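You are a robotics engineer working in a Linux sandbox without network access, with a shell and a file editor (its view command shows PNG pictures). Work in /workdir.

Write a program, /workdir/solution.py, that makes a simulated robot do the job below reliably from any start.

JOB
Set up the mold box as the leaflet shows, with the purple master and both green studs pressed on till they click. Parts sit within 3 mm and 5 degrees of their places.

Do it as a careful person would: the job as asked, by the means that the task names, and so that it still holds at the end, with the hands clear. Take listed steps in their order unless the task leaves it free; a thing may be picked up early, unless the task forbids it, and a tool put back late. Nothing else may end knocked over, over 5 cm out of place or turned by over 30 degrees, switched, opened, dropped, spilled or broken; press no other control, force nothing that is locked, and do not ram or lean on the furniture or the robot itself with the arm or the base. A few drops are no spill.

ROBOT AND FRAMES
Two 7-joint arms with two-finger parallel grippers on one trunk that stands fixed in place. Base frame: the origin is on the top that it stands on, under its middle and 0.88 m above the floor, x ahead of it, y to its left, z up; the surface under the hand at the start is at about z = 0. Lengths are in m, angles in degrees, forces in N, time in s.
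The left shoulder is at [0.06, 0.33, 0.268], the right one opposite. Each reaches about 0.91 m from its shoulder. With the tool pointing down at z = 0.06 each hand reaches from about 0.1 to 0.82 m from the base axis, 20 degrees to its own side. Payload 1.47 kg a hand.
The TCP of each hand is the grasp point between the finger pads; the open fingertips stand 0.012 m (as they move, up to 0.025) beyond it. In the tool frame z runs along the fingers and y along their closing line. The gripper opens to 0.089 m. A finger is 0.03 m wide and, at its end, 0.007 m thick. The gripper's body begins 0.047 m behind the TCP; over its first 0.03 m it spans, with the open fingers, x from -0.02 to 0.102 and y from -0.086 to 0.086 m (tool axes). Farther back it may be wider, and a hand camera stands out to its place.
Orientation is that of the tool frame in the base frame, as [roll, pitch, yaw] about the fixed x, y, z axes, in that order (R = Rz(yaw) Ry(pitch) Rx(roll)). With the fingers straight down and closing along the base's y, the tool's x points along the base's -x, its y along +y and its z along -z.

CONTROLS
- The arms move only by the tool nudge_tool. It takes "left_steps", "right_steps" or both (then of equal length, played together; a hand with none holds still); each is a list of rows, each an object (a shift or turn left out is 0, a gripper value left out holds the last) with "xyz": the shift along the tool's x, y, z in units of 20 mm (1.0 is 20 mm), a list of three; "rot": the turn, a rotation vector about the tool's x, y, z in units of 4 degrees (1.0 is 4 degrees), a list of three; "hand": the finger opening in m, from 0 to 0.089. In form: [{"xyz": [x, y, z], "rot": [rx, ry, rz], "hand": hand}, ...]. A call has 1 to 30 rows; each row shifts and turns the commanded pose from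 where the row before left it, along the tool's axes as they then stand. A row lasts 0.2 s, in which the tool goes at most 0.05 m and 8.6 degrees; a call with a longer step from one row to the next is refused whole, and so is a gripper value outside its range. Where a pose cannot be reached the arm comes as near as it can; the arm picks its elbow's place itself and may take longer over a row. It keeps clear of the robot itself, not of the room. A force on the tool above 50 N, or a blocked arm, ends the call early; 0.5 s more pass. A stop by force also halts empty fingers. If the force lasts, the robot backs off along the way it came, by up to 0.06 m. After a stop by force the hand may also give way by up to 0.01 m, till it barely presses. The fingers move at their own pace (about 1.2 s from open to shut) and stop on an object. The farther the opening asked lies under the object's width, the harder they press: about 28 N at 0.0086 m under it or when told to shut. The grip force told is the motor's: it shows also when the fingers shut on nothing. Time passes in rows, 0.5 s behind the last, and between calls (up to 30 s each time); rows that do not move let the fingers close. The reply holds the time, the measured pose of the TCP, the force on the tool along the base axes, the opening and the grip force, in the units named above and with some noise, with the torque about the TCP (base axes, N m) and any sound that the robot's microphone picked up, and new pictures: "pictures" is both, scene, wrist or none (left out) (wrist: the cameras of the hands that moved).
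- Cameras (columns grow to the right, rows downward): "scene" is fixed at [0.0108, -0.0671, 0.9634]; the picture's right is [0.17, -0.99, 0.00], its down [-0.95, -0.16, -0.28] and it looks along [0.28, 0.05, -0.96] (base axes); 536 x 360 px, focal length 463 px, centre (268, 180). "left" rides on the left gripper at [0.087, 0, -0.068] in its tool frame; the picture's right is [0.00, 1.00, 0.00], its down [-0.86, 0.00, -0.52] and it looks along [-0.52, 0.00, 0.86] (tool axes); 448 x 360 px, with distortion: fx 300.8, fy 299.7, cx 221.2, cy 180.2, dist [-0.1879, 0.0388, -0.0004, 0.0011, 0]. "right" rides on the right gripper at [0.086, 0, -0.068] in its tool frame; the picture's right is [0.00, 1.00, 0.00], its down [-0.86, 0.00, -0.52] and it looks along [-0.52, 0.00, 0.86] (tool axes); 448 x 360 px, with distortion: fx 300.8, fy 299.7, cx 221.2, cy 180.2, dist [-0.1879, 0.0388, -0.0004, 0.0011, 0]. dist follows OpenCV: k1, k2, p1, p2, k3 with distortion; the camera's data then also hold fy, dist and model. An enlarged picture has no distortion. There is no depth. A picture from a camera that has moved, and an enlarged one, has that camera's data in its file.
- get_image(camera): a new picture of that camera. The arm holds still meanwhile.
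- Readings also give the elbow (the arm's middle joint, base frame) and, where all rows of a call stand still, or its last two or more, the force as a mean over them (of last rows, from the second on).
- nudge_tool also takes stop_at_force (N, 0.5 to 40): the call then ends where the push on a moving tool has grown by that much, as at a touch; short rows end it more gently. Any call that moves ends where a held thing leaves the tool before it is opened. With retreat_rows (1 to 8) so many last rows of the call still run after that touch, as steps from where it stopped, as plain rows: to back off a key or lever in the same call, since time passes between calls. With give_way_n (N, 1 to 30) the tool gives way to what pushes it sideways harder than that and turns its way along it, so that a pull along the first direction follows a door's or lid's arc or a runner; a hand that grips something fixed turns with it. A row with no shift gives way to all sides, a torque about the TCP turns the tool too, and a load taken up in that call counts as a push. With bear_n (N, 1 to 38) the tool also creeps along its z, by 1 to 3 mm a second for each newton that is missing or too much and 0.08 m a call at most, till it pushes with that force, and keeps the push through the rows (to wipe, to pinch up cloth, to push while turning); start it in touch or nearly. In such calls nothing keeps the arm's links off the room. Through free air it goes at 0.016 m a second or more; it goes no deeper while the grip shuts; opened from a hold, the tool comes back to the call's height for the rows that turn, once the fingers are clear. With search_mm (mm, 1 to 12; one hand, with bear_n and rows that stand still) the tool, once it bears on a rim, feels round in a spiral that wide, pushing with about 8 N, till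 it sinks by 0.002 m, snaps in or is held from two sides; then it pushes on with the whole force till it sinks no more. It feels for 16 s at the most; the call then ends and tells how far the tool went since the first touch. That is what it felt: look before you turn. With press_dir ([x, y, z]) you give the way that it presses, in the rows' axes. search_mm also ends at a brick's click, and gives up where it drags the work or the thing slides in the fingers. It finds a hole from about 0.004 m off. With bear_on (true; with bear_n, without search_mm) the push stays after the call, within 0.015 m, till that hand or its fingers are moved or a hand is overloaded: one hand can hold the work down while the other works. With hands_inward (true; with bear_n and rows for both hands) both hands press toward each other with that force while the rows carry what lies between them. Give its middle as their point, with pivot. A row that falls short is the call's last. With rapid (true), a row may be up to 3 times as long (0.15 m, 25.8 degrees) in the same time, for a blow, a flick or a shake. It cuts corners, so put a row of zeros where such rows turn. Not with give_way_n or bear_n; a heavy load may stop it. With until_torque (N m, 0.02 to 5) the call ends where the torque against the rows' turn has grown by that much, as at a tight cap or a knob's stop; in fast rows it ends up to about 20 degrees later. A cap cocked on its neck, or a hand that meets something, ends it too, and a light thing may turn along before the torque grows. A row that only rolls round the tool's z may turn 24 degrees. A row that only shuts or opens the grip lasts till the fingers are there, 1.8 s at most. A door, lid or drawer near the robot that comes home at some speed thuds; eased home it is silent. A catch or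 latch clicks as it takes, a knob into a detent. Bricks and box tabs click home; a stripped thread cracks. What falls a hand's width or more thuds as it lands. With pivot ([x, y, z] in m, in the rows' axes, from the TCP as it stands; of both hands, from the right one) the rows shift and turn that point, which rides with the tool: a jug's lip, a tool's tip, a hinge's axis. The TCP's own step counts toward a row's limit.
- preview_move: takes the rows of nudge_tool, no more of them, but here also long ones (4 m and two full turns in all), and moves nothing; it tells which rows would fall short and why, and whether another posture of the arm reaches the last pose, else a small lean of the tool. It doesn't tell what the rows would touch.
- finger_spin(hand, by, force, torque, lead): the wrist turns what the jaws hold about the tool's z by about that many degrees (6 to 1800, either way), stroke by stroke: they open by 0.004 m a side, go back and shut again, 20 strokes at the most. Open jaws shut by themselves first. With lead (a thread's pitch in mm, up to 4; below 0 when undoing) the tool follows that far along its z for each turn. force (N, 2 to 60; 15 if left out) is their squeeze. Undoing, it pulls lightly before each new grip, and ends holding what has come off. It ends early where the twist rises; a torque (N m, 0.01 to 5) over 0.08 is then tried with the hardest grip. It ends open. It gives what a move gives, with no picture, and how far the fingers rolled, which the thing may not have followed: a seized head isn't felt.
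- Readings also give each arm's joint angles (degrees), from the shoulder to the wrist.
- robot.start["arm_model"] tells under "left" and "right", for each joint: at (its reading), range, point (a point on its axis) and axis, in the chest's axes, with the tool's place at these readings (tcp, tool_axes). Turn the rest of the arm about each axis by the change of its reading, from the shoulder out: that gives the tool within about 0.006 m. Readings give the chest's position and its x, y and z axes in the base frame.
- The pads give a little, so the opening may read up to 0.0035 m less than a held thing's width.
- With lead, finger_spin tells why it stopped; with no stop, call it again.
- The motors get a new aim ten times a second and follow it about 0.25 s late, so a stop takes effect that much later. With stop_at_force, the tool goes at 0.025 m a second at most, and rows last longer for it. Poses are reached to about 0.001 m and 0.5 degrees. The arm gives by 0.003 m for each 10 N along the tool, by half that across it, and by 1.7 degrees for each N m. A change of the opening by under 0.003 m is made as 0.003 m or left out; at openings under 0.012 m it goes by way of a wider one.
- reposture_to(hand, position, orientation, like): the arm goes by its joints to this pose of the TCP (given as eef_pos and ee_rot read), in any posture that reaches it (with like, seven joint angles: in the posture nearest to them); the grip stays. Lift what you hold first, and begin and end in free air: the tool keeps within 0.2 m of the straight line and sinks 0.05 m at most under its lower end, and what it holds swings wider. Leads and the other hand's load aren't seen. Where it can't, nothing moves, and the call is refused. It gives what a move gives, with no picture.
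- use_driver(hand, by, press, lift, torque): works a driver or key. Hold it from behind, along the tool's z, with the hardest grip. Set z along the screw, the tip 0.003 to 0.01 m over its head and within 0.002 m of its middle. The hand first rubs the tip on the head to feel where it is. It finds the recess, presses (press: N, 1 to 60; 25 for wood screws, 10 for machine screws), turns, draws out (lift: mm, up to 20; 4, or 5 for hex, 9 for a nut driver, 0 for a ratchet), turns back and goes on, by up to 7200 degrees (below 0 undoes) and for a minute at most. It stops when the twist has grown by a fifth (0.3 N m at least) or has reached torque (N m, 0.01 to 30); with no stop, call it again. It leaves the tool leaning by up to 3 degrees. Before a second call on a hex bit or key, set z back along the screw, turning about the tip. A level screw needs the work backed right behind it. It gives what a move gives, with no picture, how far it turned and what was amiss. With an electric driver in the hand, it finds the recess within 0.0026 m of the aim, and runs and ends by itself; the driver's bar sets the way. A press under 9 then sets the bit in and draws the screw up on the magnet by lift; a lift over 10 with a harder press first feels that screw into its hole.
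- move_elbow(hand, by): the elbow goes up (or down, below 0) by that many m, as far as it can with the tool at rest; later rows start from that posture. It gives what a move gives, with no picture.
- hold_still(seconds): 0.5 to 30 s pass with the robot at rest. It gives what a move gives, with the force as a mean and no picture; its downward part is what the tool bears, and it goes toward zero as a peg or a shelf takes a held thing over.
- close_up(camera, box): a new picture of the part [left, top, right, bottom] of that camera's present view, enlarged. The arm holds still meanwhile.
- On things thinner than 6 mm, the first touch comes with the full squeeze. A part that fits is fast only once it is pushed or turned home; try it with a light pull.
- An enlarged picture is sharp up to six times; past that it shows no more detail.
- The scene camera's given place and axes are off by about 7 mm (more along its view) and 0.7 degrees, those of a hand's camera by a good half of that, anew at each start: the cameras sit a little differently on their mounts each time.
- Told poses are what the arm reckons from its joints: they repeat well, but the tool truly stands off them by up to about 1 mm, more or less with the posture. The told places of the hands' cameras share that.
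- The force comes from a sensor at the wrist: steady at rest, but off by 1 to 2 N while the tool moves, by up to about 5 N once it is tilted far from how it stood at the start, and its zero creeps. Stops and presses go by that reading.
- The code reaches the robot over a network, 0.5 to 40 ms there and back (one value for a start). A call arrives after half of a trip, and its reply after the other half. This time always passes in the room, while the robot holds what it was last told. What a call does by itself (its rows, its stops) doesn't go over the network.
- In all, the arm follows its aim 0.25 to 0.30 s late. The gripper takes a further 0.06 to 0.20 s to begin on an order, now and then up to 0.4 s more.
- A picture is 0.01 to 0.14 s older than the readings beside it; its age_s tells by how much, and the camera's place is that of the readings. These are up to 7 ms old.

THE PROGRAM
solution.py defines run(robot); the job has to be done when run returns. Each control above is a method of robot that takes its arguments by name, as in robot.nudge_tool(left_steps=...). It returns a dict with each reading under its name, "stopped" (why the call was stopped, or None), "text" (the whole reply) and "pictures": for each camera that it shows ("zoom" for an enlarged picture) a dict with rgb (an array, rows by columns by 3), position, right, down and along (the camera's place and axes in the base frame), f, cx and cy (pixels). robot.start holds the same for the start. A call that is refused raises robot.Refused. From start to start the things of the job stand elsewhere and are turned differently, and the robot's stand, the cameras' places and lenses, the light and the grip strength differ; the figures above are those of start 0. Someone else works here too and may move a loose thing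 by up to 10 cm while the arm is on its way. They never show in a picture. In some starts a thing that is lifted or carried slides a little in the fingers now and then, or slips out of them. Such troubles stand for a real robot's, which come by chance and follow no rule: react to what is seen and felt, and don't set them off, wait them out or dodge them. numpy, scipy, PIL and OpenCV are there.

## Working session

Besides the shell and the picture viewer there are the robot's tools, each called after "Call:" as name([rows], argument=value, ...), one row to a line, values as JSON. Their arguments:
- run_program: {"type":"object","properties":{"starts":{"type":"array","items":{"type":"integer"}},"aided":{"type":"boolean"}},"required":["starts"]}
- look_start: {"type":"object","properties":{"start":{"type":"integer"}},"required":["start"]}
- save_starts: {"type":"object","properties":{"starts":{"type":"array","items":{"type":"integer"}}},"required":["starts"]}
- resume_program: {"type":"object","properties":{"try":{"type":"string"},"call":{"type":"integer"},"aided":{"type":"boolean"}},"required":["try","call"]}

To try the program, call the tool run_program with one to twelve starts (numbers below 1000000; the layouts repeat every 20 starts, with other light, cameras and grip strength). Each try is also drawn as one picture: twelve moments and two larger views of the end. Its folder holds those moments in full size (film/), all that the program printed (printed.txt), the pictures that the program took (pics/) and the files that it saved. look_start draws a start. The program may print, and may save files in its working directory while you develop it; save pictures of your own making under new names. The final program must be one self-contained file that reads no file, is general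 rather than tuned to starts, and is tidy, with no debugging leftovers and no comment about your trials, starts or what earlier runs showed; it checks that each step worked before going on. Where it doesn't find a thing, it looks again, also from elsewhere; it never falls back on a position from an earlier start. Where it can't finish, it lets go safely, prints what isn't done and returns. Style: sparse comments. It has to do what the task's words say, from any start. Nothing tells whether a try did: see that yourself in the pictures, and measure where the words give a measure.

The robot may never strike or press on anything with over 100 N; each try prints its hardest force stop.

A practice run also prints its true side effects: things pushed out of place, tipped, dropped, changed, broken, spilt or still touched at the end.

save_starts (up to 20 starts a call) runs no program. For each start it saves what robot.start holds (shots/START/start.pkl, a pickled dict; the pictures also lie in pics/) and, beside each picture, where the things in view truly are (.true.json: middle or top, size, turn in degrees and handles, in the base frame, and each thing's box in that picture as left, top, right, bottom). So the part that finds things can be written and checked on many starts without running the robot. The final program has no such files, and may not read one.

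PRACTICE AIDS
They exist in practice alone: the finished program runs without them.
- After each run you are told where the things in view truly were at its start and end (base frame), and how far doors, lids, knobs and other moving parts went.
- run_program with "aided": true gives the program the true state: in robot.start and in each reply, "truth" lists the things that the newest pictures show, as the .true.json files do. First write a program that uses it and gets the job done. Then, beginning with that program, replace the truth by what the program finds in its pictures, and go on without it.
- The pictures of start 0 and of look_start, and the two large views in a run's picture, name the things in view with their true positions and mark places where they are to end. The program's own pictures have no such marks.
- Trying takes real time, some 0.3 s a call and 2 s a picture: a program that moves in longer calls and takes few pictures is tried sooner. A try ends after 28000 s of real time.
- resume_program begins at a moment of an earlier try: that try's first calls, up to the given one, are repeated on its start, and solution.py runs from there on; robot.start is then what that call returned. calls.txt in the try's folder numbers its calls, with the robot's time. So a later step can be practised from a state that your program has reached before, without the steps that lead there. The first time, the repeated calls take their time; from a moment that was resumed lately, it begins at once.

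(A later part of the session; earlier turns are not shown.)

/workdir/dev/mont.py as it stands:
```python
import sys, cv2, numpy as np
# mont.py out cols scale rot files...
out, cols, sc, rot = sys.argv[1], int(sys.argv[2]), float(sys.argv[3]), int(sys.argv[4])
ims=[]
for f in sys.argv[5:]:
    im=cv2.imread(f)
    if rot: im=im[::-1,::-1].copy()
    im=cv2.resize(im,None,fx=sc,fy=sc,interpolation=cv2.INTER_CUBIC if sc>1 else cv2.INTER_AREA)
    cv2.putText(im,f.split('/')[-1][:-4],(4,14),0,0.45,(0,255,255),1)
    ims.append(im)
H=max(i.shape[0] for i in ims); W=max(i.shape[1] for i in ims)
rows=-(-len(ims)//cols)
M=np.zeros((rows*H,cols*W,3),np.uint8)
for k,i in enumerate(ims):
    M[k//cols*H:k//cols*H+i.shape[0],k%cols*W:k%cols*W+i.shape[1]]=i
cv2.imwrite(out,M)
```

Call:
run_program(starts=[0], aided=true)

```text
start 0: the program ran to its end; ended at 185 s after 181 calls; force stops 0; side effects: none; picture: runs/007_start0/film.png
truly, at the start (base frame, m): grooved base middle [0.288, 0.028, 0.022], turned -92.0 degrees; blue wall middle [0.261, 0.284, 0.036], turned -2.0 degrees; orange wall middle [0.281, -0.166, 0.036], turned -2.0 degrees; blue wall middle [0.259, 0.224, 0.036], turned -2.0 degrees; orange wall middle [0.279, -0.226, 0.036], turned -2.0 degrees; paperweight master middle [0.179, -0.002, 0.023], turned -149.0 degrees; locating stud middle [0.21, 0.152, 0.016], turned 177.0 degrees; locating stud middle [0.341, -0.079, 0.016], turned -3.0 degrees; paint shaker rubber cup middle [0.453, 0.23, 0.082], slid to -0.0 (shut 0.0, open 0.004); paint shaker plug middle [0.673, 0.15, 0.24], turned -90.0 degrees; paint shaker middle [0.453, 0.23, 0.035], turned -90.0 degrees; paint shaker cord middle [0.627, 0.167, 0.062]; mold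 box leaflet middle [0.495, -0.06, 0.133], turned -90.0 degrees; resin stirrer head middle [0.396, 0.45, 0.299], slid to 0.0 (shut 0.0, open 0.11); ultraviolet lamp middle [0.418, -0.42, 0.048], turned -90.0 degrees; resin stirrer paddle middle [0.348, 0.45, 0.184], turned to 0.0 degrees (shut 0.0, open 360.0)
truly, at the end (base frame, m): grooved base middle [0.288, 0.029, 0.022], turned -92.0 degrees; blue wall middle [0.248, 0.031, 0.048], turned -92.0 degrees; orange wall middle [0.287, -0.011, 0.048], turned -2.0 degrees; blue wall middle [0.328, 0.028, 0.048], turned -92.0 degrees; orange wall middle [0.289, 0.069, 0.048], turned -2.0 degrees; paperweight master middle [0.288, 0.029, 0.041], turned -149.0 degrees; locating stud middle [0.313, 0.003, 0.036], turned -103.0 degrees; locating stud middle [0.341, -0.08, 0.016], turned -94.0 degrees; mold making board middle [0.273, 0.029, 0.01], turned -92.0 degrees; mold box leaflet middle [0.495, -0.06, 0.133], turned -90.0 degrees; paint shaker rubber cup middle [0.453, 0.23, 0.082], slid to -0.0 (shut 0.0, open 0.004); resin stirrer head middle [0.396, 0.45, 0.299], slid to 0.0 (shut 0.0, open 0.11); paint shaker middle [0.453, 0.23, 0.035], turned -90.0 degrees; resin stirrer paddle middle [0.348, 0.45, 0.184], turned to 0.0 degrees (shut 0.0, open 360.0); paint shaker cord middle [0.627, 0.167, 0.062]; paint shaker plug middle [0.673, 0.15, 0.24], turned -90.0 degrees
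truly, parts that move: paint shaker rubber cup slides from 0 (shut) to 4 (open) mm: -0 at the start, -0 to -0 on the way, -0 at the end; resin stirrer head slides from 0 (shut) to 110 (open) mm: 0 at the start, 0 to 0 on the way, 0 at the end; resin stirrer paddle turns from 0 (shut) to 360 (open) degrees: 0 at the start, 0 to 0 on the way, 0 at the end; ultraviolet lamp start button slides from 0 (shut) to 3 (open) mm: -0 at the start, -0 to -0 on the way, -0 at the end; ultraviolet lamp tray slides from 0 (shut) to 130 (open) mm: 0 at the start, 0 to 0 on the way, 0 at the end; resin bench first stack first drawer slides from 0 (shut) to 380 (open) mm: 0 at the start, 0 to 0 on the way, 0 at the end; resin stirrer power switch turns from 0 (shut) to 40 (open) degrees: -0 at the start, -0 to -0 on the way, -0 at the end
4.4, -8.0, 160.7, -5.9, 53.7, -136.2]
jump [  45.  -34.   -8.  161.   -6.   54. -136.] [ 5.430e+01 -8.700e+00  3.000e-01  1.402e+02  1.000e-01  4.850e+01
 -1.235e+02] [52.9, -8.9, 1.5, 140.4, 0.4, 48.5, -124.0] err [ 0.  -1.6 -0.1] 2.1s []
go right [ 0.2867 -0.011   0.1412] err [ 0.3 -0.9 -0. ] ang 0.0 F [-0.3, 0.2, -0.7] w 0.0059 None [52.9, -7.8, 1.6, 140.9, 0.3, 47.0, -123.9]
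  down [0.2872, -0.0109, 0.08] [-0.5, -0.1, 0.9] [-0.05, -0.05, -0.01] 0.0059 ['stopped in row 27 (right hand): the forc']
grip 0.02 0.0199 0.2
go right [ 0.2867 -0.011   0.16  ] err [-0.4 -0.2  0. ] ang 0.1 F [0.0, -0.1, -0.2] w 0.0199 None [52.0, -9.9, 2.6, 139.6, 0.5, 50.3, -123.9]
   TRUTH [('d base', [0.288, 0.029, 0.022], -92.0, 0), ('e wall', [0.248, 0.031, 0.048], -92.0, 0), ('e wall', [0.287, -0.011, 0.048], -2.0, 0), ('e wall', [0.328, 0.028, 0.048], -92.0, 0), ('e wall', [0.279, -0.226, 0.036], -2.0, 0)]
jump [  52.  -10.    3.  140.    0.   50. -124.] [  33.7  -43.9   -8.7  166.1   -7.1   57.6 -146.9] [34.5, -44.3, -9.7, 166.4, -7.9, 57.5, -146.2] err [-0.2 -0.2 -0.5] 1.6s []
grip 0.03 0.03 0.0
go right [ 0.279  -0.226   0.1012] err [-0.8 -0.7  0.5] ang 0.1 F [0.0, 0.0, -0.1] w 0.03 None [34.4, -36.9, -11.1, 171.1, -9.3, 45.7, -146.0]
go right [ 0.279 -0.226  0.068] err [1.1 0.1 0.3] ang 0.1 F [-0.3, 0.1, 0.0] w 0.03 None [34.6, -28.8, -12.2, 173.1, -10.1, 35.5, -145.9]
grip 0.0 0.0059 27.7
go right [ 0.279 -0.226  0.15 ] err [-0.4 -0.2  0.2] ang 0.1 F [-0.4, -0.1, -0.3] w 0.0059 None [35.2, -44.2, -10.3, 166.2, -8.5, 57.9, -145.7]
jump [  35.  -44.  -10.  166.   -8.   58. -146.] [  54.4    3.8    5.8  126.1   -0.5   50.1 -117.6] [51.9, 3.7, 8.3, 126.4, -0.9, 49.9, -117.2] err [ 0.3 -1.1 -0.4] 2.6s []
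go right [0.2893 0.069  0.1412] err [ 0.1 -0.7  0.1] ang 0.3 F [-0.4, 0.5, -0.5] w 0.0059 None [51.7, 4.7, 8.4, 126.6, -0.6, 49.0, -117.4]
  down [0.2896, 0.0691, 0.0803] [0.6, -0.3, 0.3] [0.01, -0.04, 0.02] 0.0059 ['stopped in row 27 (right hand): the forc']
grip 0.02 0.0199 0.1
go right [0.2893 0.069  0.16  ] err [-0.4 -0.6  0. ] ang 0.2 F [-0.2, 0.5, -0.5] w 0.0199 None [50.4, 2.8, 9.7, 125.4, -0.3, 51.8, -117.8]
   TRUTH [('d base', [0.288, 0.029, 0.022], -92.0, 0), ('e wall', [0.248, 0.031, 0.048], -92.0, 0), ('e wall', [0.287, -0.011, 0.048], -2.0, 0), ('e wall', [0.328, 0.028, 0.048], -92.0, 0), ('e wall', [0.289, 0.069, 0.048], -2.0, 0)]
go right [0.26 0.03 0.2 ] err [0.4 0.2 0.4] ang 0.3 F [-0.3, 0.4, 0.1] w 0.0199 None [45.8, 0.0, 6.8, 121.1, 16.4, 72.1, -134.4]
```

```bash
cd /workdir; cat $(ls -d runs/0* | tail -1)/printed.txt | sed 's/ None \[.*//' | grep -v '^go.*w 0.0[0-9]*$' | grep -v '^grip 0.0[1-9]' | grep -v '^jump' | cut -c1-330
```

```text
1.2 1 [ 0.2  0.3 -0.1] [-179.9, 0.2, 89.9]
1.2 1 [0.2 0.1 0. ] [-179.9, 0.2, 89.9]
1.2 4 [-0.3 -0.5  0.2] [-179.9, 0.2, 89.9]
2.5 1 [-0.2 -0.2 -0.4] [-179.9, 0.2, 89.9]
2.5 4 [ 0.  -0.1  0.1] [-179.9, 0.2, 89.9]
5 1 [-0.1  0.4  0.3] [180.0, 0.1, 89.9]
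5 4 [-0.1  0.3  0. ] [-179.9, 0.2, 89.9]
1.2 1 [ 0.1  0.2 -0.1] [-179.9, 0.2, 89.9]
-20 2 [ 0.  -0.2  0.4] [180.0, 0.1, 89.9]
1.2 1 [0.  0.  0.3] [-179.9, 0.2, 89.9]
1.2 1 [-0.1 -0.1 -0.1] [-179.9, 0.2, 89.9]
20 1 [-0.1 -0.6 -0.3] [-179.9, 0.2, 89.9]
-2 1 [-0.3 -0.4 -0.1] [180.0, 0.1, 89.9]
-2 1 [ 0.  -0.1  0.2] [180.0, 0.1, 89.9]
grip 0.0 0.0375 27.9
  down [0.2879, 0.0285, 0.0624] [0.2, 0.1, 0.3] [-0.04, 0.01, 0.0] 0.0375 ['stopped in row 16 (right hand): the forc']
grip 0.0 0.0 23.0
  down [0.2878, 0.0281, 0.0806] [-0.1, -0.6, 0.5] [0.08, 0.0, 0.01] 0.0 ['stopped in row 13 (right hand): the forc']
  down [0.2877, 0.0279, 0.0793] [-0.4, -1.1, 1.3] [-0.01, 0.02, 0.01] 0.0 ['heard: snap', 'stopped in row 15 (right hand): the forc']
   TRUTH [('d base', [0.288, 0.029, 0.022], -92.0, 0), ('master', [0.288, 0.029, 0.041], -149.0, 0)]
grip 0.0 0.0137 27.6
   TRUTH [('g stud', [0.341, -0.081, 0.016], -94.0, 90), ('g stud', [0.209, 0.151, 0.142], -96.0, 91)]
   TRUTH [('g stud', [0.288, 0.028, 0.14], -102.0, 15), ('g stud', [0.341, -0.081, 0.016], -94.0, 90)]
  down [0.2874, 0.0108, 0.0762] [-1.6, 3.2, 2.3] [-0.42, -0.07, -0.26] 0.0137 ['stopped in row 11 (right hand): the forc']
   TRUTH [('g stud', [0.287, 0.028, 0.067], -102.0, 15), ('g stud', [0.341, -0.081, 0.016], -94.0, 90)]
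   TRUTH [('g stud', [0.287, 0.024, 0.064], -100.0, 0), ('g stud', [0.341, -0.081, 0.016], -94.0, 90)]
[0.287 0.024 0.064]
grip 0.0 0.014 28.4
   TRUTH [('g stud', [0.288, 0.03, 0.075], -100.0, 1), ('g stud', [0.341, -0.081, 0.016], -94.0, 90)]
   TRUTH [('g stud', [0.312, 0.004, 0.047], -100.0, 0), ('g stud', [0.341, -0.081, 0.016], -94.0, 90)]
  down [0.3152, 0.0005, 0.0629] [-0.1, -0.5, 0.5] [-0.03, 0.01, 0.01] 0.014 ['stopped in row 10 (right hand): the forc']
   TRUTH [('d base', [0.288, 0.029, 0.022], -92.0, 0), ('g stud', [0.312, 0.004, 0.043], -100.0, 0), ('g stud', [0.341, -0.081, 0.016], -94.0, 90)]
  down [0.3153, 0.0008, 0.0625] [0.1, 0.2, -0.2] [-0.03, 0.0, 0.0] 0.0137 ['stopped in row 7 (right hand): the force']
   TRUTH [('d base', [0.288, 0.029, 0.022], -92.0, 0), ('g stud', [0.312, 0.004, 0.043], -100.0, 3), ('g stud', [0.341, -0.081, 0.016], -94.0, 90)]
grip 0.0 0.0 23.4
  down [0.3163, 0.0006, 0.0704] [-0.4, -0.5, 1.9] [-0.03, 0.01, 0.0] 0.0 ['stopped in row 13 (right hand): the forc']
  down [0.3161, 0.0004, 0.0692] [-1.1, -1.2, 2.7] [-0.01, 0.04, 0.01] 0.0 ['heard: snap', 'stopped in row 13 (right hand): the forc']
   TRUTH [('d base', [0.288, 0.029, 0.022], -92.0, 0), ('g stud', [0.313, 0.003, 0.036], -103.0, 0), ('g stud', [0.341, -0.08, 0.016], -94.0, 90)]
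grip 0.0 0.0059 27.3
  down [0.328, 0.0281, 0.0794] [0.7, -0.1, 0.7] [0.07, -0.05, 0.0] 0.0059 ['stopped in row 9 (right hand): the force']
   TRUTH [('d base', [0.288, 0.029, 0.022], -92.0, 0), ('e wall', [0.261, 0.285, 0.036], -2.0, 0), ('e wall', [0.281, -0.166, 0.036], -2.0, 0), ('e wall', [0.328, 0.028, 0.048], -92.0, 0), ('e wall', [0.279, -0.226, 0.036], -2.0, 0)]
grip 0.0 0.0059 27.1
  down [0.2483, 0.0309, 0.0806] [0.1, -0.1, 0.4] [-0.11, -0.01, 0.01] 0.0059 ['stopped in row 9 (right hand): the force']
   TRUTH [('d base', [0.288, 0.029, 0.022], -92.0, 0), ('e wall', [0.248, 0.031, 0.048], -92.0, 0), ('e wall', [0.281, -0.166, 0.036], -2.0, 0), ('e wall', [0.328, 0.028, 0.048], -92.0, 0), ('e wall', [0.279, -0.226, 0.036], -2.0, 0)]
grip 0.0 0.0059 27.8
 -1.235e+02] [52.9, -8.9, 1.5, 140.4, 0.4, 48.5, -124.0] err [ 0.  -1.6 -0.1] 2.1s []
  down [0.2872, -0.0109, 0.08] [-0.5, -0.1, 0.9] [-0.05, -0.05, -0.01] 0.0059 ['stopped in row 27 (right hand): the forc']
   TRUTH [('d base', [0.288, 0.029, 0.022], -92.0, 0), ('e wall', [0.248, 0.031, 0.048], -92.0, 0), ('e wall', [0.287, -0.011, 0.048], -2.0, 0), ('e wall', [0.328, 0.028, 0.048], -92.0, 0), ('e wall', [0.279, -0.226, 0.036], -2.0, 0)]
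grip 0.0 0.0059 27.7
  down [0.2896, 0.0691, 0.0803] [0.6, -0.3, 0.3] [0.01, -0.04, 0.02] 0.0059 ['stopped in row 27 (right hand): the forc']
   TRUTH [('d base', [0.288, 0.029, 0.022], -92.0, 0), ('e wall', [0.248, 0.031, 0.048], -92.0, 0), ('e wall', [0.287, -0.011, 0.048], -2.0, 0), ('e wall', [0.328, 0.028, 0.048], -92.0, 0), ('e wall', [0.289, 0.069, 0.048], -2.0, 0)]
```

```bash
cd /workdir; P=runs/007_start0/pics; ls $P | grep -v json | grep -v scene | tr '\n' ' '; Z=($(ls $P/*zoom.png)); R=($(ls $P/*right.png)); python3 dev/mont.py v/a.png 4 1 1 ${Z[@]} ${R[1]} ${R[2]} ${R[4]} ${R[6]} ${R[8]} ${R[10]} ${R[15]} ${R[16]} ${R[17]} ${R[18]} ${R[19]} ${R[28]} ${R[29]} ${R[30]} ${R[31]}
```

```text
000_left.png 000_right.png 041_right.png 051_right.png 052_zoom.png 055_right.png 057_right.png 060_right.png 063_right.png 068_zoom.png 069_right.png 078_right.png 079_zoom.png 085_right.png 086_zoom.png 089_right.png 092_right.png 100_right.png 102_right.png 105_right.png 110_right.png 114_right.png 117_right.png 122_right.png 127_right.png 130_right.png 134_right.png 138_right.png 141_right.png 146_right.png 151_right.png 154_right.png 158_right.png 162_right.png 165_right.png 170_right.png 176_right.png 179_right.png 183_right.png 187_right.png 190_right.png 194_right.png 200_right.png 201_right.png 202_zoom.png 
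```

View /workdir/v/a.png

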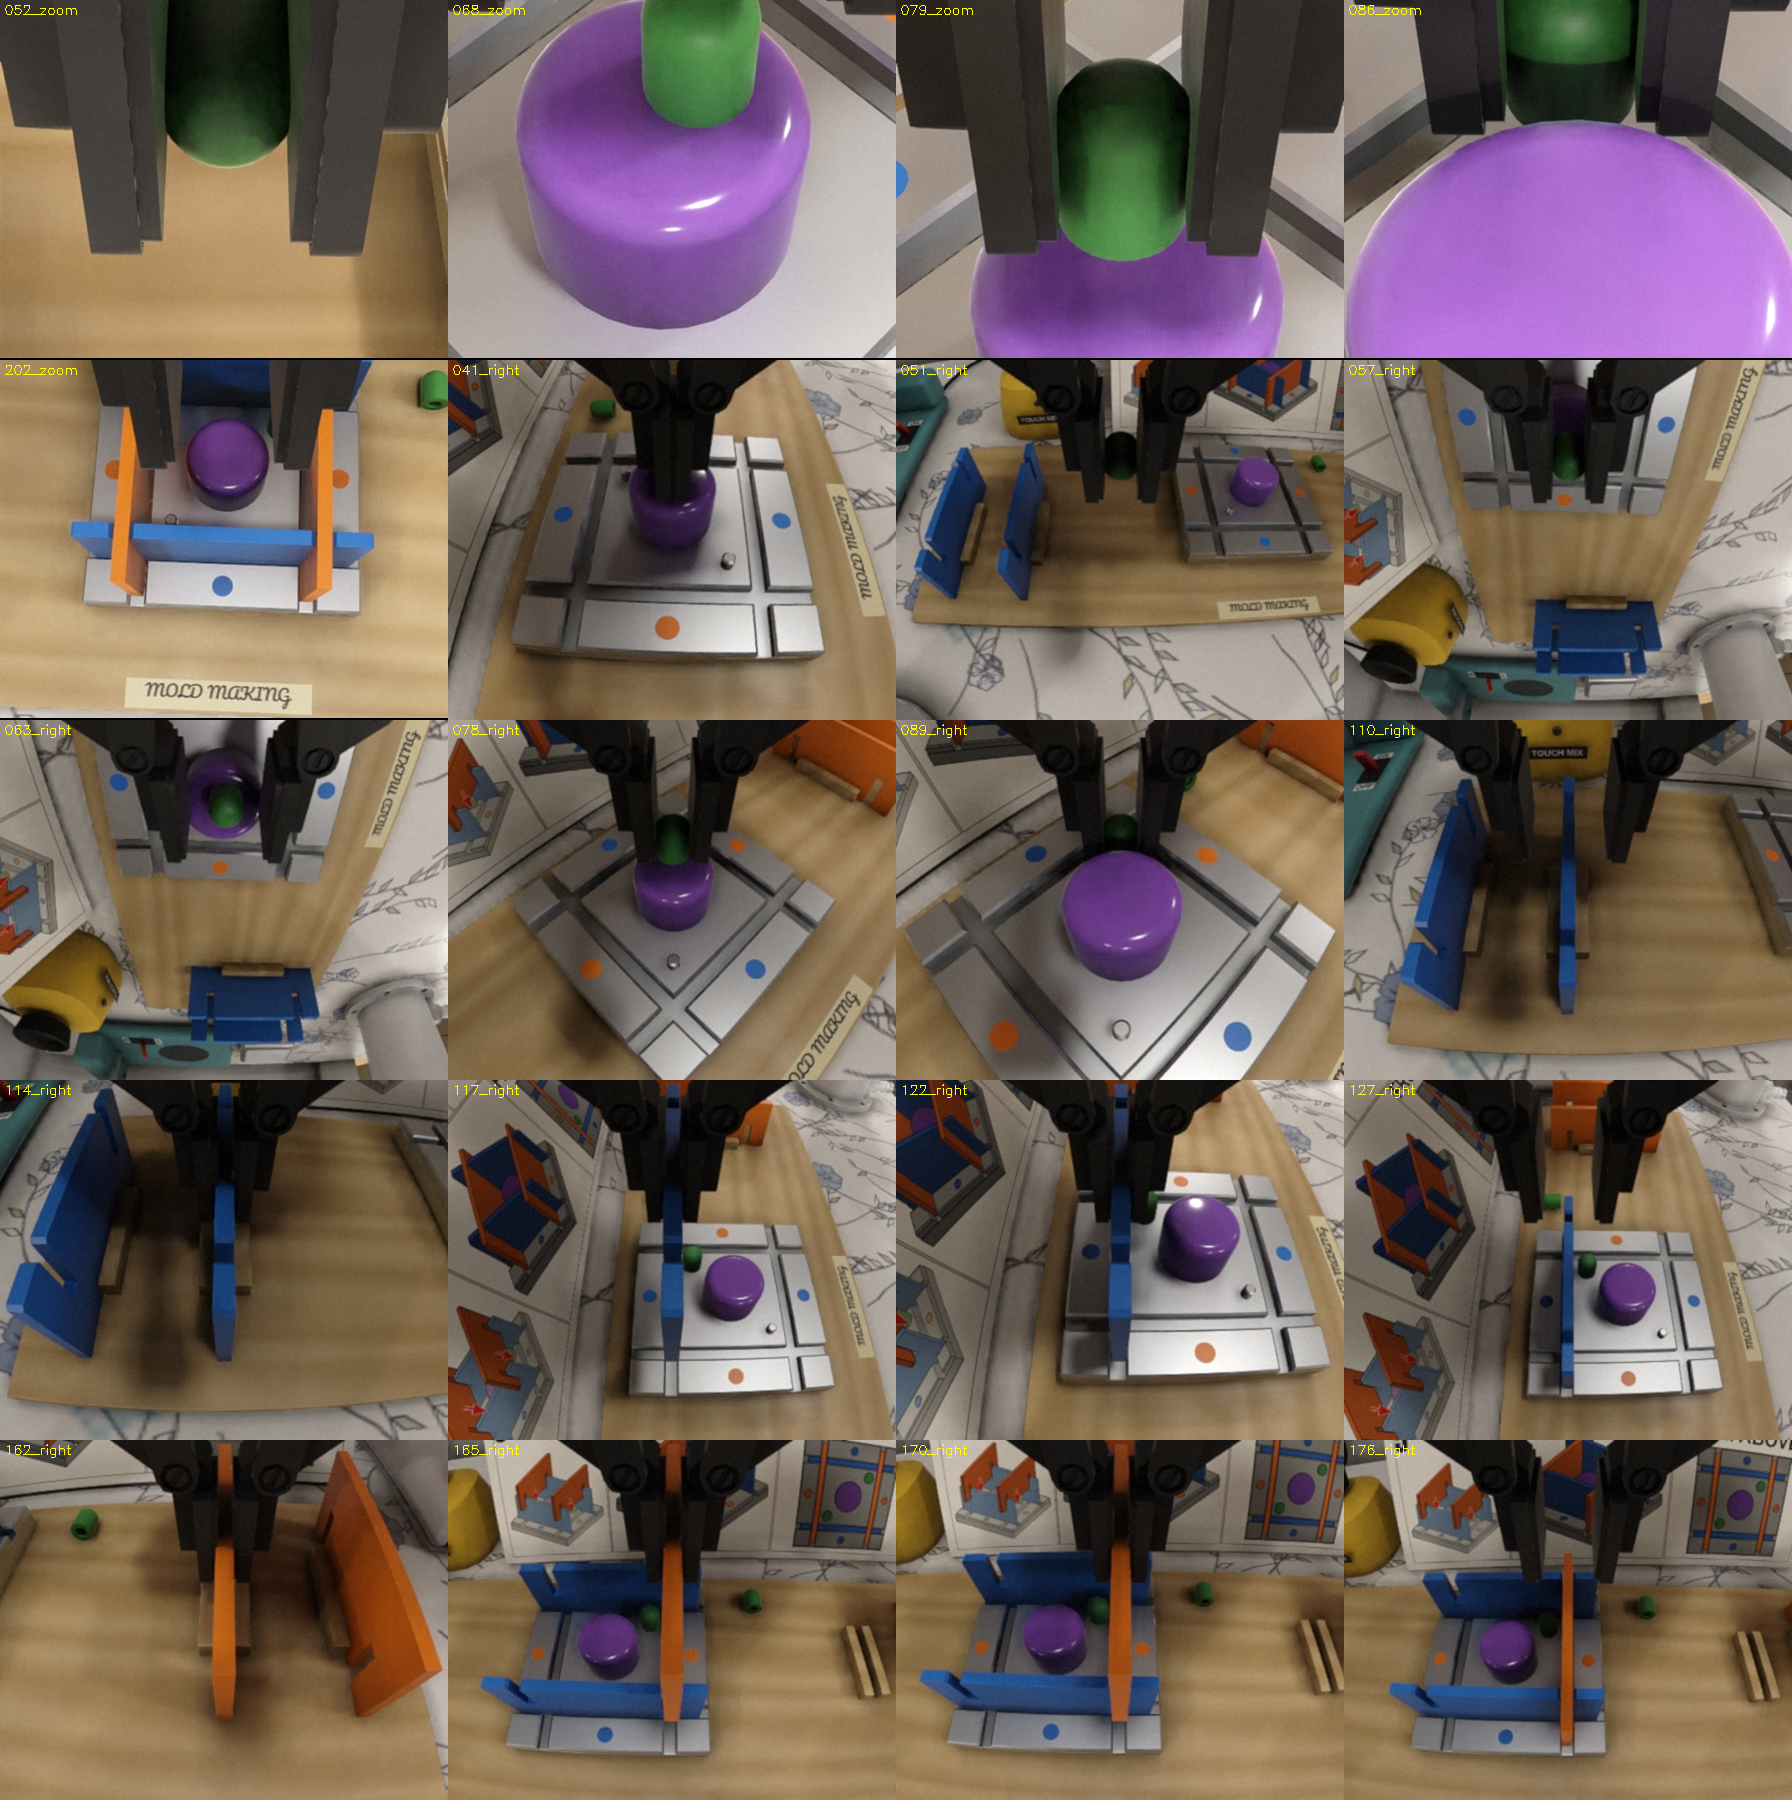

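Call:
save_starts(starts=[20,21,22,23,24,25,26,27,28,29,30,31,32,33,34,35,36,37,38,39])

```text
shots/20: start.pkl, pics/000_scene.true.json, pics/000_right.true.json, pics/000_left.true.json
shots/21: start.pkl, pics/000_scene.true.json, pics/000_right.true.json, pics/000_left.true.json
shots/22: start.pkl, pics/000_scene.true.json, pics/000_right.true.json, pics/000_left.true.json
shots/23: start.pkl, pics/000_scene.true.json, pics/000_right.true.json, pics/000_left.true.json
shots/24: start.pkl, pics/000_scene.true.json, pics/000_right.true.json, pics/000_left.true.json
shots/25: start.pkl, pics/000_scene.true.json, pics/000_right.true.json, pics/000_left.true.json
shots/26: start.pkl, pics/000_scene.true.json, pics/000_right.true.json, pics/000_left.true.json
shots/27: start.pkl, pics/000_scene.true.json, pics/000_right.true.json, pics/000_left.true.json
shots/28: start.pkl, pics/000_scene.true.json, pics/000_right.true.json, pics/000_left.true.json
shots/29: start.pkl, pics/000_scene.true.json, pics/000_right.true.json, pics/000_left.true.json
shots/30: start.pkl, pics/000_scene.true.json, pics/000_right.true.json, pics/000_left.true.json
shots/31: start.pkl, pics/000_scene.true.json, pics/000_right.true.json, pics/000_left.true.json
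shots/32: start.pkl, pics/000_scene.true.json, pics/000_right.true.json, pics/000_left.true.json
shots/33: start.pkl, pics/000_scene.true.json, pics/000_right.true.json, pics/000_left.true.json
shots/34: start.pkl, pics/000_scene.true.json, pics/000_right.true.json, pics/000_left.true.json
shots/35: start.pkl, pics/000_scene.true.json, pics/000_right.true.json, pics/000_left.true.json
shots/36: start.pkl, pics/000_scene.true.json, pics/000_right.true.json, pics/000_left.true.json
shots/37: start.pkl, pics/000_scene.true.json, pics/000_right.true.json, pics/000_left.true.json
shots/38: start.pkl, pics/000_scene.true.json, pics/000_right.true.json, pics/000_left.true.json
shots/39: start.pkl, pics/000_scene.true.json, pics/000_right.true.json, pics/000_left.true.json
```

```bash
cd /workdir; cat > dev/t3.py <<'EOF'
import pickle, json, numpy as np, cv2
np.set_printoptions(precision=2,suppress=True,linewidth=170)
def white(rgb):
    px=rgb.reshape(-1,3).astype(float); v=px.max(1); s=1-px.min(1)/np.maximum(v,1)
    k=(s<0.25)&(v>70)&(v<245); m=np.median(px[k],0); return m/m.mean()
for s in list(range(0,40,3)):
    d=pickle.load(open(f'shots/{s}/start.pkl','rb'))
    out=[]
    for c in ('scene','left','right'):
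        out.append(white(d['pictures'][c]['rgb']))
    p=d['pictures']['scene']; im=p['rgb'].astype(np.float32)/out[0].astype(np.float32); hsv=cv2.cvtColor(im/255,cv2.COLOR_RGB2HSV)
    R=np.array([p['right'],p['down'],p['along']])
    T=json.load(open(f'shots/{s}/pics/000_scene.true.json'))['things']
    o=[]
    for n in ('blue wall','orange wall','paperweight master','locating stud'):
        for t in T:
            if t['name']==n and 'box' in t:
                l,tp,r,b=t['box']; q=hsv[max(tp,0):b,max(l,0):r].reshape(-1,3)
                lo,hi={'b':(190,250),'o':(0,28),'p':(255,310),'l':(80,160)}[n[0]]
                q=q[(q[:,0]>lo)&(q[:,0]<hi)]
                if len(q): o.append('%s %.0f %.2f %.2f'%(n[0],*np.median(q[q[:,1]>=np.median(q[:,1])],0)))
                break
    print(s,*out,o,d['left_elbow'][1], d['pictures']['left']['f'], d['pictures']['left']['dist'][:2])
for s in (20,21,34):
    print([(t['name'][:6],t['centre'],t['yaw']) for t in json.load(open(f'shots/{s}/pics/000_scene.true.json'))['things'] if any(k in t['name'] for k in ('base','master','stud'))], pickle.load(open(f'shots/{s}/start.pkl','rb'))['pictures']['scene']['position'])
EOF
python3 dev/t3.py
```

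```text
0 [1.07 0.99 0.94] [1.05 1.01 0.94] [1.07 1.   0.93] ['b 221 0.68 0.32', 'o 27 0.80 0.48', 'p 271 0.61 0.39', 'l 102 0.54 0.26'] 0.3451 300.8 [-0.19  0.04]
3 [1.01 1.01 0.98] [1.03 1.01 0.96] [1.07 1.01 0.91] ['b 218 0.62 0.41', 'o 26 0.85 0.45', 'p 271 0.60 0.39', 'l 113 0.50 0.32'] 0.453 300.8 [-0.19  0.04]
6 [1.   1.01 0.99] [1.01 1.01 0.98] [1.07 1.   0.93] ['b 219 0.67 0.43', 'o 26 0.81 0.48', 'p 271 0.58 0.52', 'l 106 0.53 0.28'] 0.359 300.8 [-0.19  0.04]
9 [1.06 1.02 0.93] [1.01 1.01 0.98] [1.06 0.99 0.95] ['b 220 0.70 0.36', 'o 28 0.78 0.51', 'p 270 0.57 0.50', 'l 112 0.55 0.25'] 0.3471 300.8 [-0.19  0.04]
12 [1.04 1.01 0.95] [1.02 1.02 0.95] [0.99 1.03 0.98] ['b 218 0.60 0.52', 'o 27 0.80 0.57', 'p 270 0.53 0.62', 'l 98 0.52 0.35'] 0.27 300.8 [-0.19  0.04]
15 [1.05 1.   0.96] [1.05 1.01 0.94] [1.05 0.99 0.96] ['b 221 0.68 0.36', 'o 27 0.80 0.48', 'p 272 0.59 0.42', 'l 98 0.58 0.30'] 0.288 300.8 [-0.19  0.04]
18 [1.04 0.99 0.97] [1.03 1.   0.97] [1.06 0.99 0.95] ['b 221 0.60 0.37', 'o 27 0.81 0.51', 'p 271 0.55 0.55', 'l 118 0.45 0.29'] 0.3589 300.8 [-0.19  0.04]
21 [1.07 0.99 0.93] [1.06 0.99 0.94] [1.08 0.99 0.93] ['b 219 0.83 0.28', 'o 24 0.89 0.49', 'p 275 0.56 0.27', 'l 110 0.57 0.22'] 0.5281 300.8 [-0.19  0.04]
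24 [1.01 0.99 1.  ] [1.03 0.99 0.98] [1.03 0.98 0.99] ['b 222 0.64 0.21', 'o 21 0.89 0.37', 'p 271 0.57 0.44', 'l 100 0.54 0.17'] 0.2809 300.8 [-0.19  0.04]
27 [1.03 0.99 0.98] [1.04 1.   0.95] [1.03 1.   0.97] ['b 222 0.65 0.35', 'o 27 0.80 0.47', 'p 271 0.58 0.49', 'l 119 0.40 0.32'] 0.352 300.8 [-0.19  0.04]
30 [1.02 1.01 0.97] [1.05 1.02 0.93] [1.05 1.01 0.94] ['b 220 0.68 0.36', 'o 28 0.77 0.66', 'p 271 0.57 0.50', 'l 120 0.45 0.35'] 0.2941 300.8 [-0.19  0.04]
33 [1.03 1.01 0.96] [1.05 1.02 0.93] [1.08 1.01 0.91] ['b 219 0.74 0.23', 'o 25 0.86 0.45', 'p 270 0.59 0.44', 'l 100 0.58 0.28'] 0.3909 300.8 [-0.19  0.04]
36 [1.04 1.   0.95] [1.01 1.01 0.98] [1.05 1.01 0.95] ['b 221 0.63 0.34', 'o 27 0.80 0.49', 'p 271 0.55 0.59', 'l 98 0.56 0.35'] 0.4999 300.8 [-0.19  0.04]
39 [1.09 0.99 0.92] [1.05 1.01 0.94] [1.04 1.   0.96] ['b 220 0.62 0.36', 'o 27 0.83 0.43', 'p 272 0.56 0.49', 'l 99 0.55 0.24'] 0.4251 300.8 [-0.19  0.04]
[('groove', [0.288, 0.028, 0.022], -92.0), ('paperw', [0.179, -0.002, 0.023], -149.0), ('locati', [0.21, 0.152, 0.016], 177.0), ('locati', [0.341, -0.079, 0.016], -3.0)] [ 0.02 -0.01  0.95]
[('groove', [0.275, 0.113, 0.022], -92.0), ('paperw', [0.192, -0.036, 0.023], -143.0), ('locati', [0.176, 0.275, 0.016], 134.0)] [-0.41 -0.42  0.35]
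[('groove', [0.295, 0.099, 0.022], -91.0), ('paperw', [0.171, 0.026, 0.021], 74.0), ('locati', [0.331, 0.192, 0.016], 12.0), ('locati', [0.254, 0.324, 0.016], 32.0)] [0.02 0.1  0.94]
```

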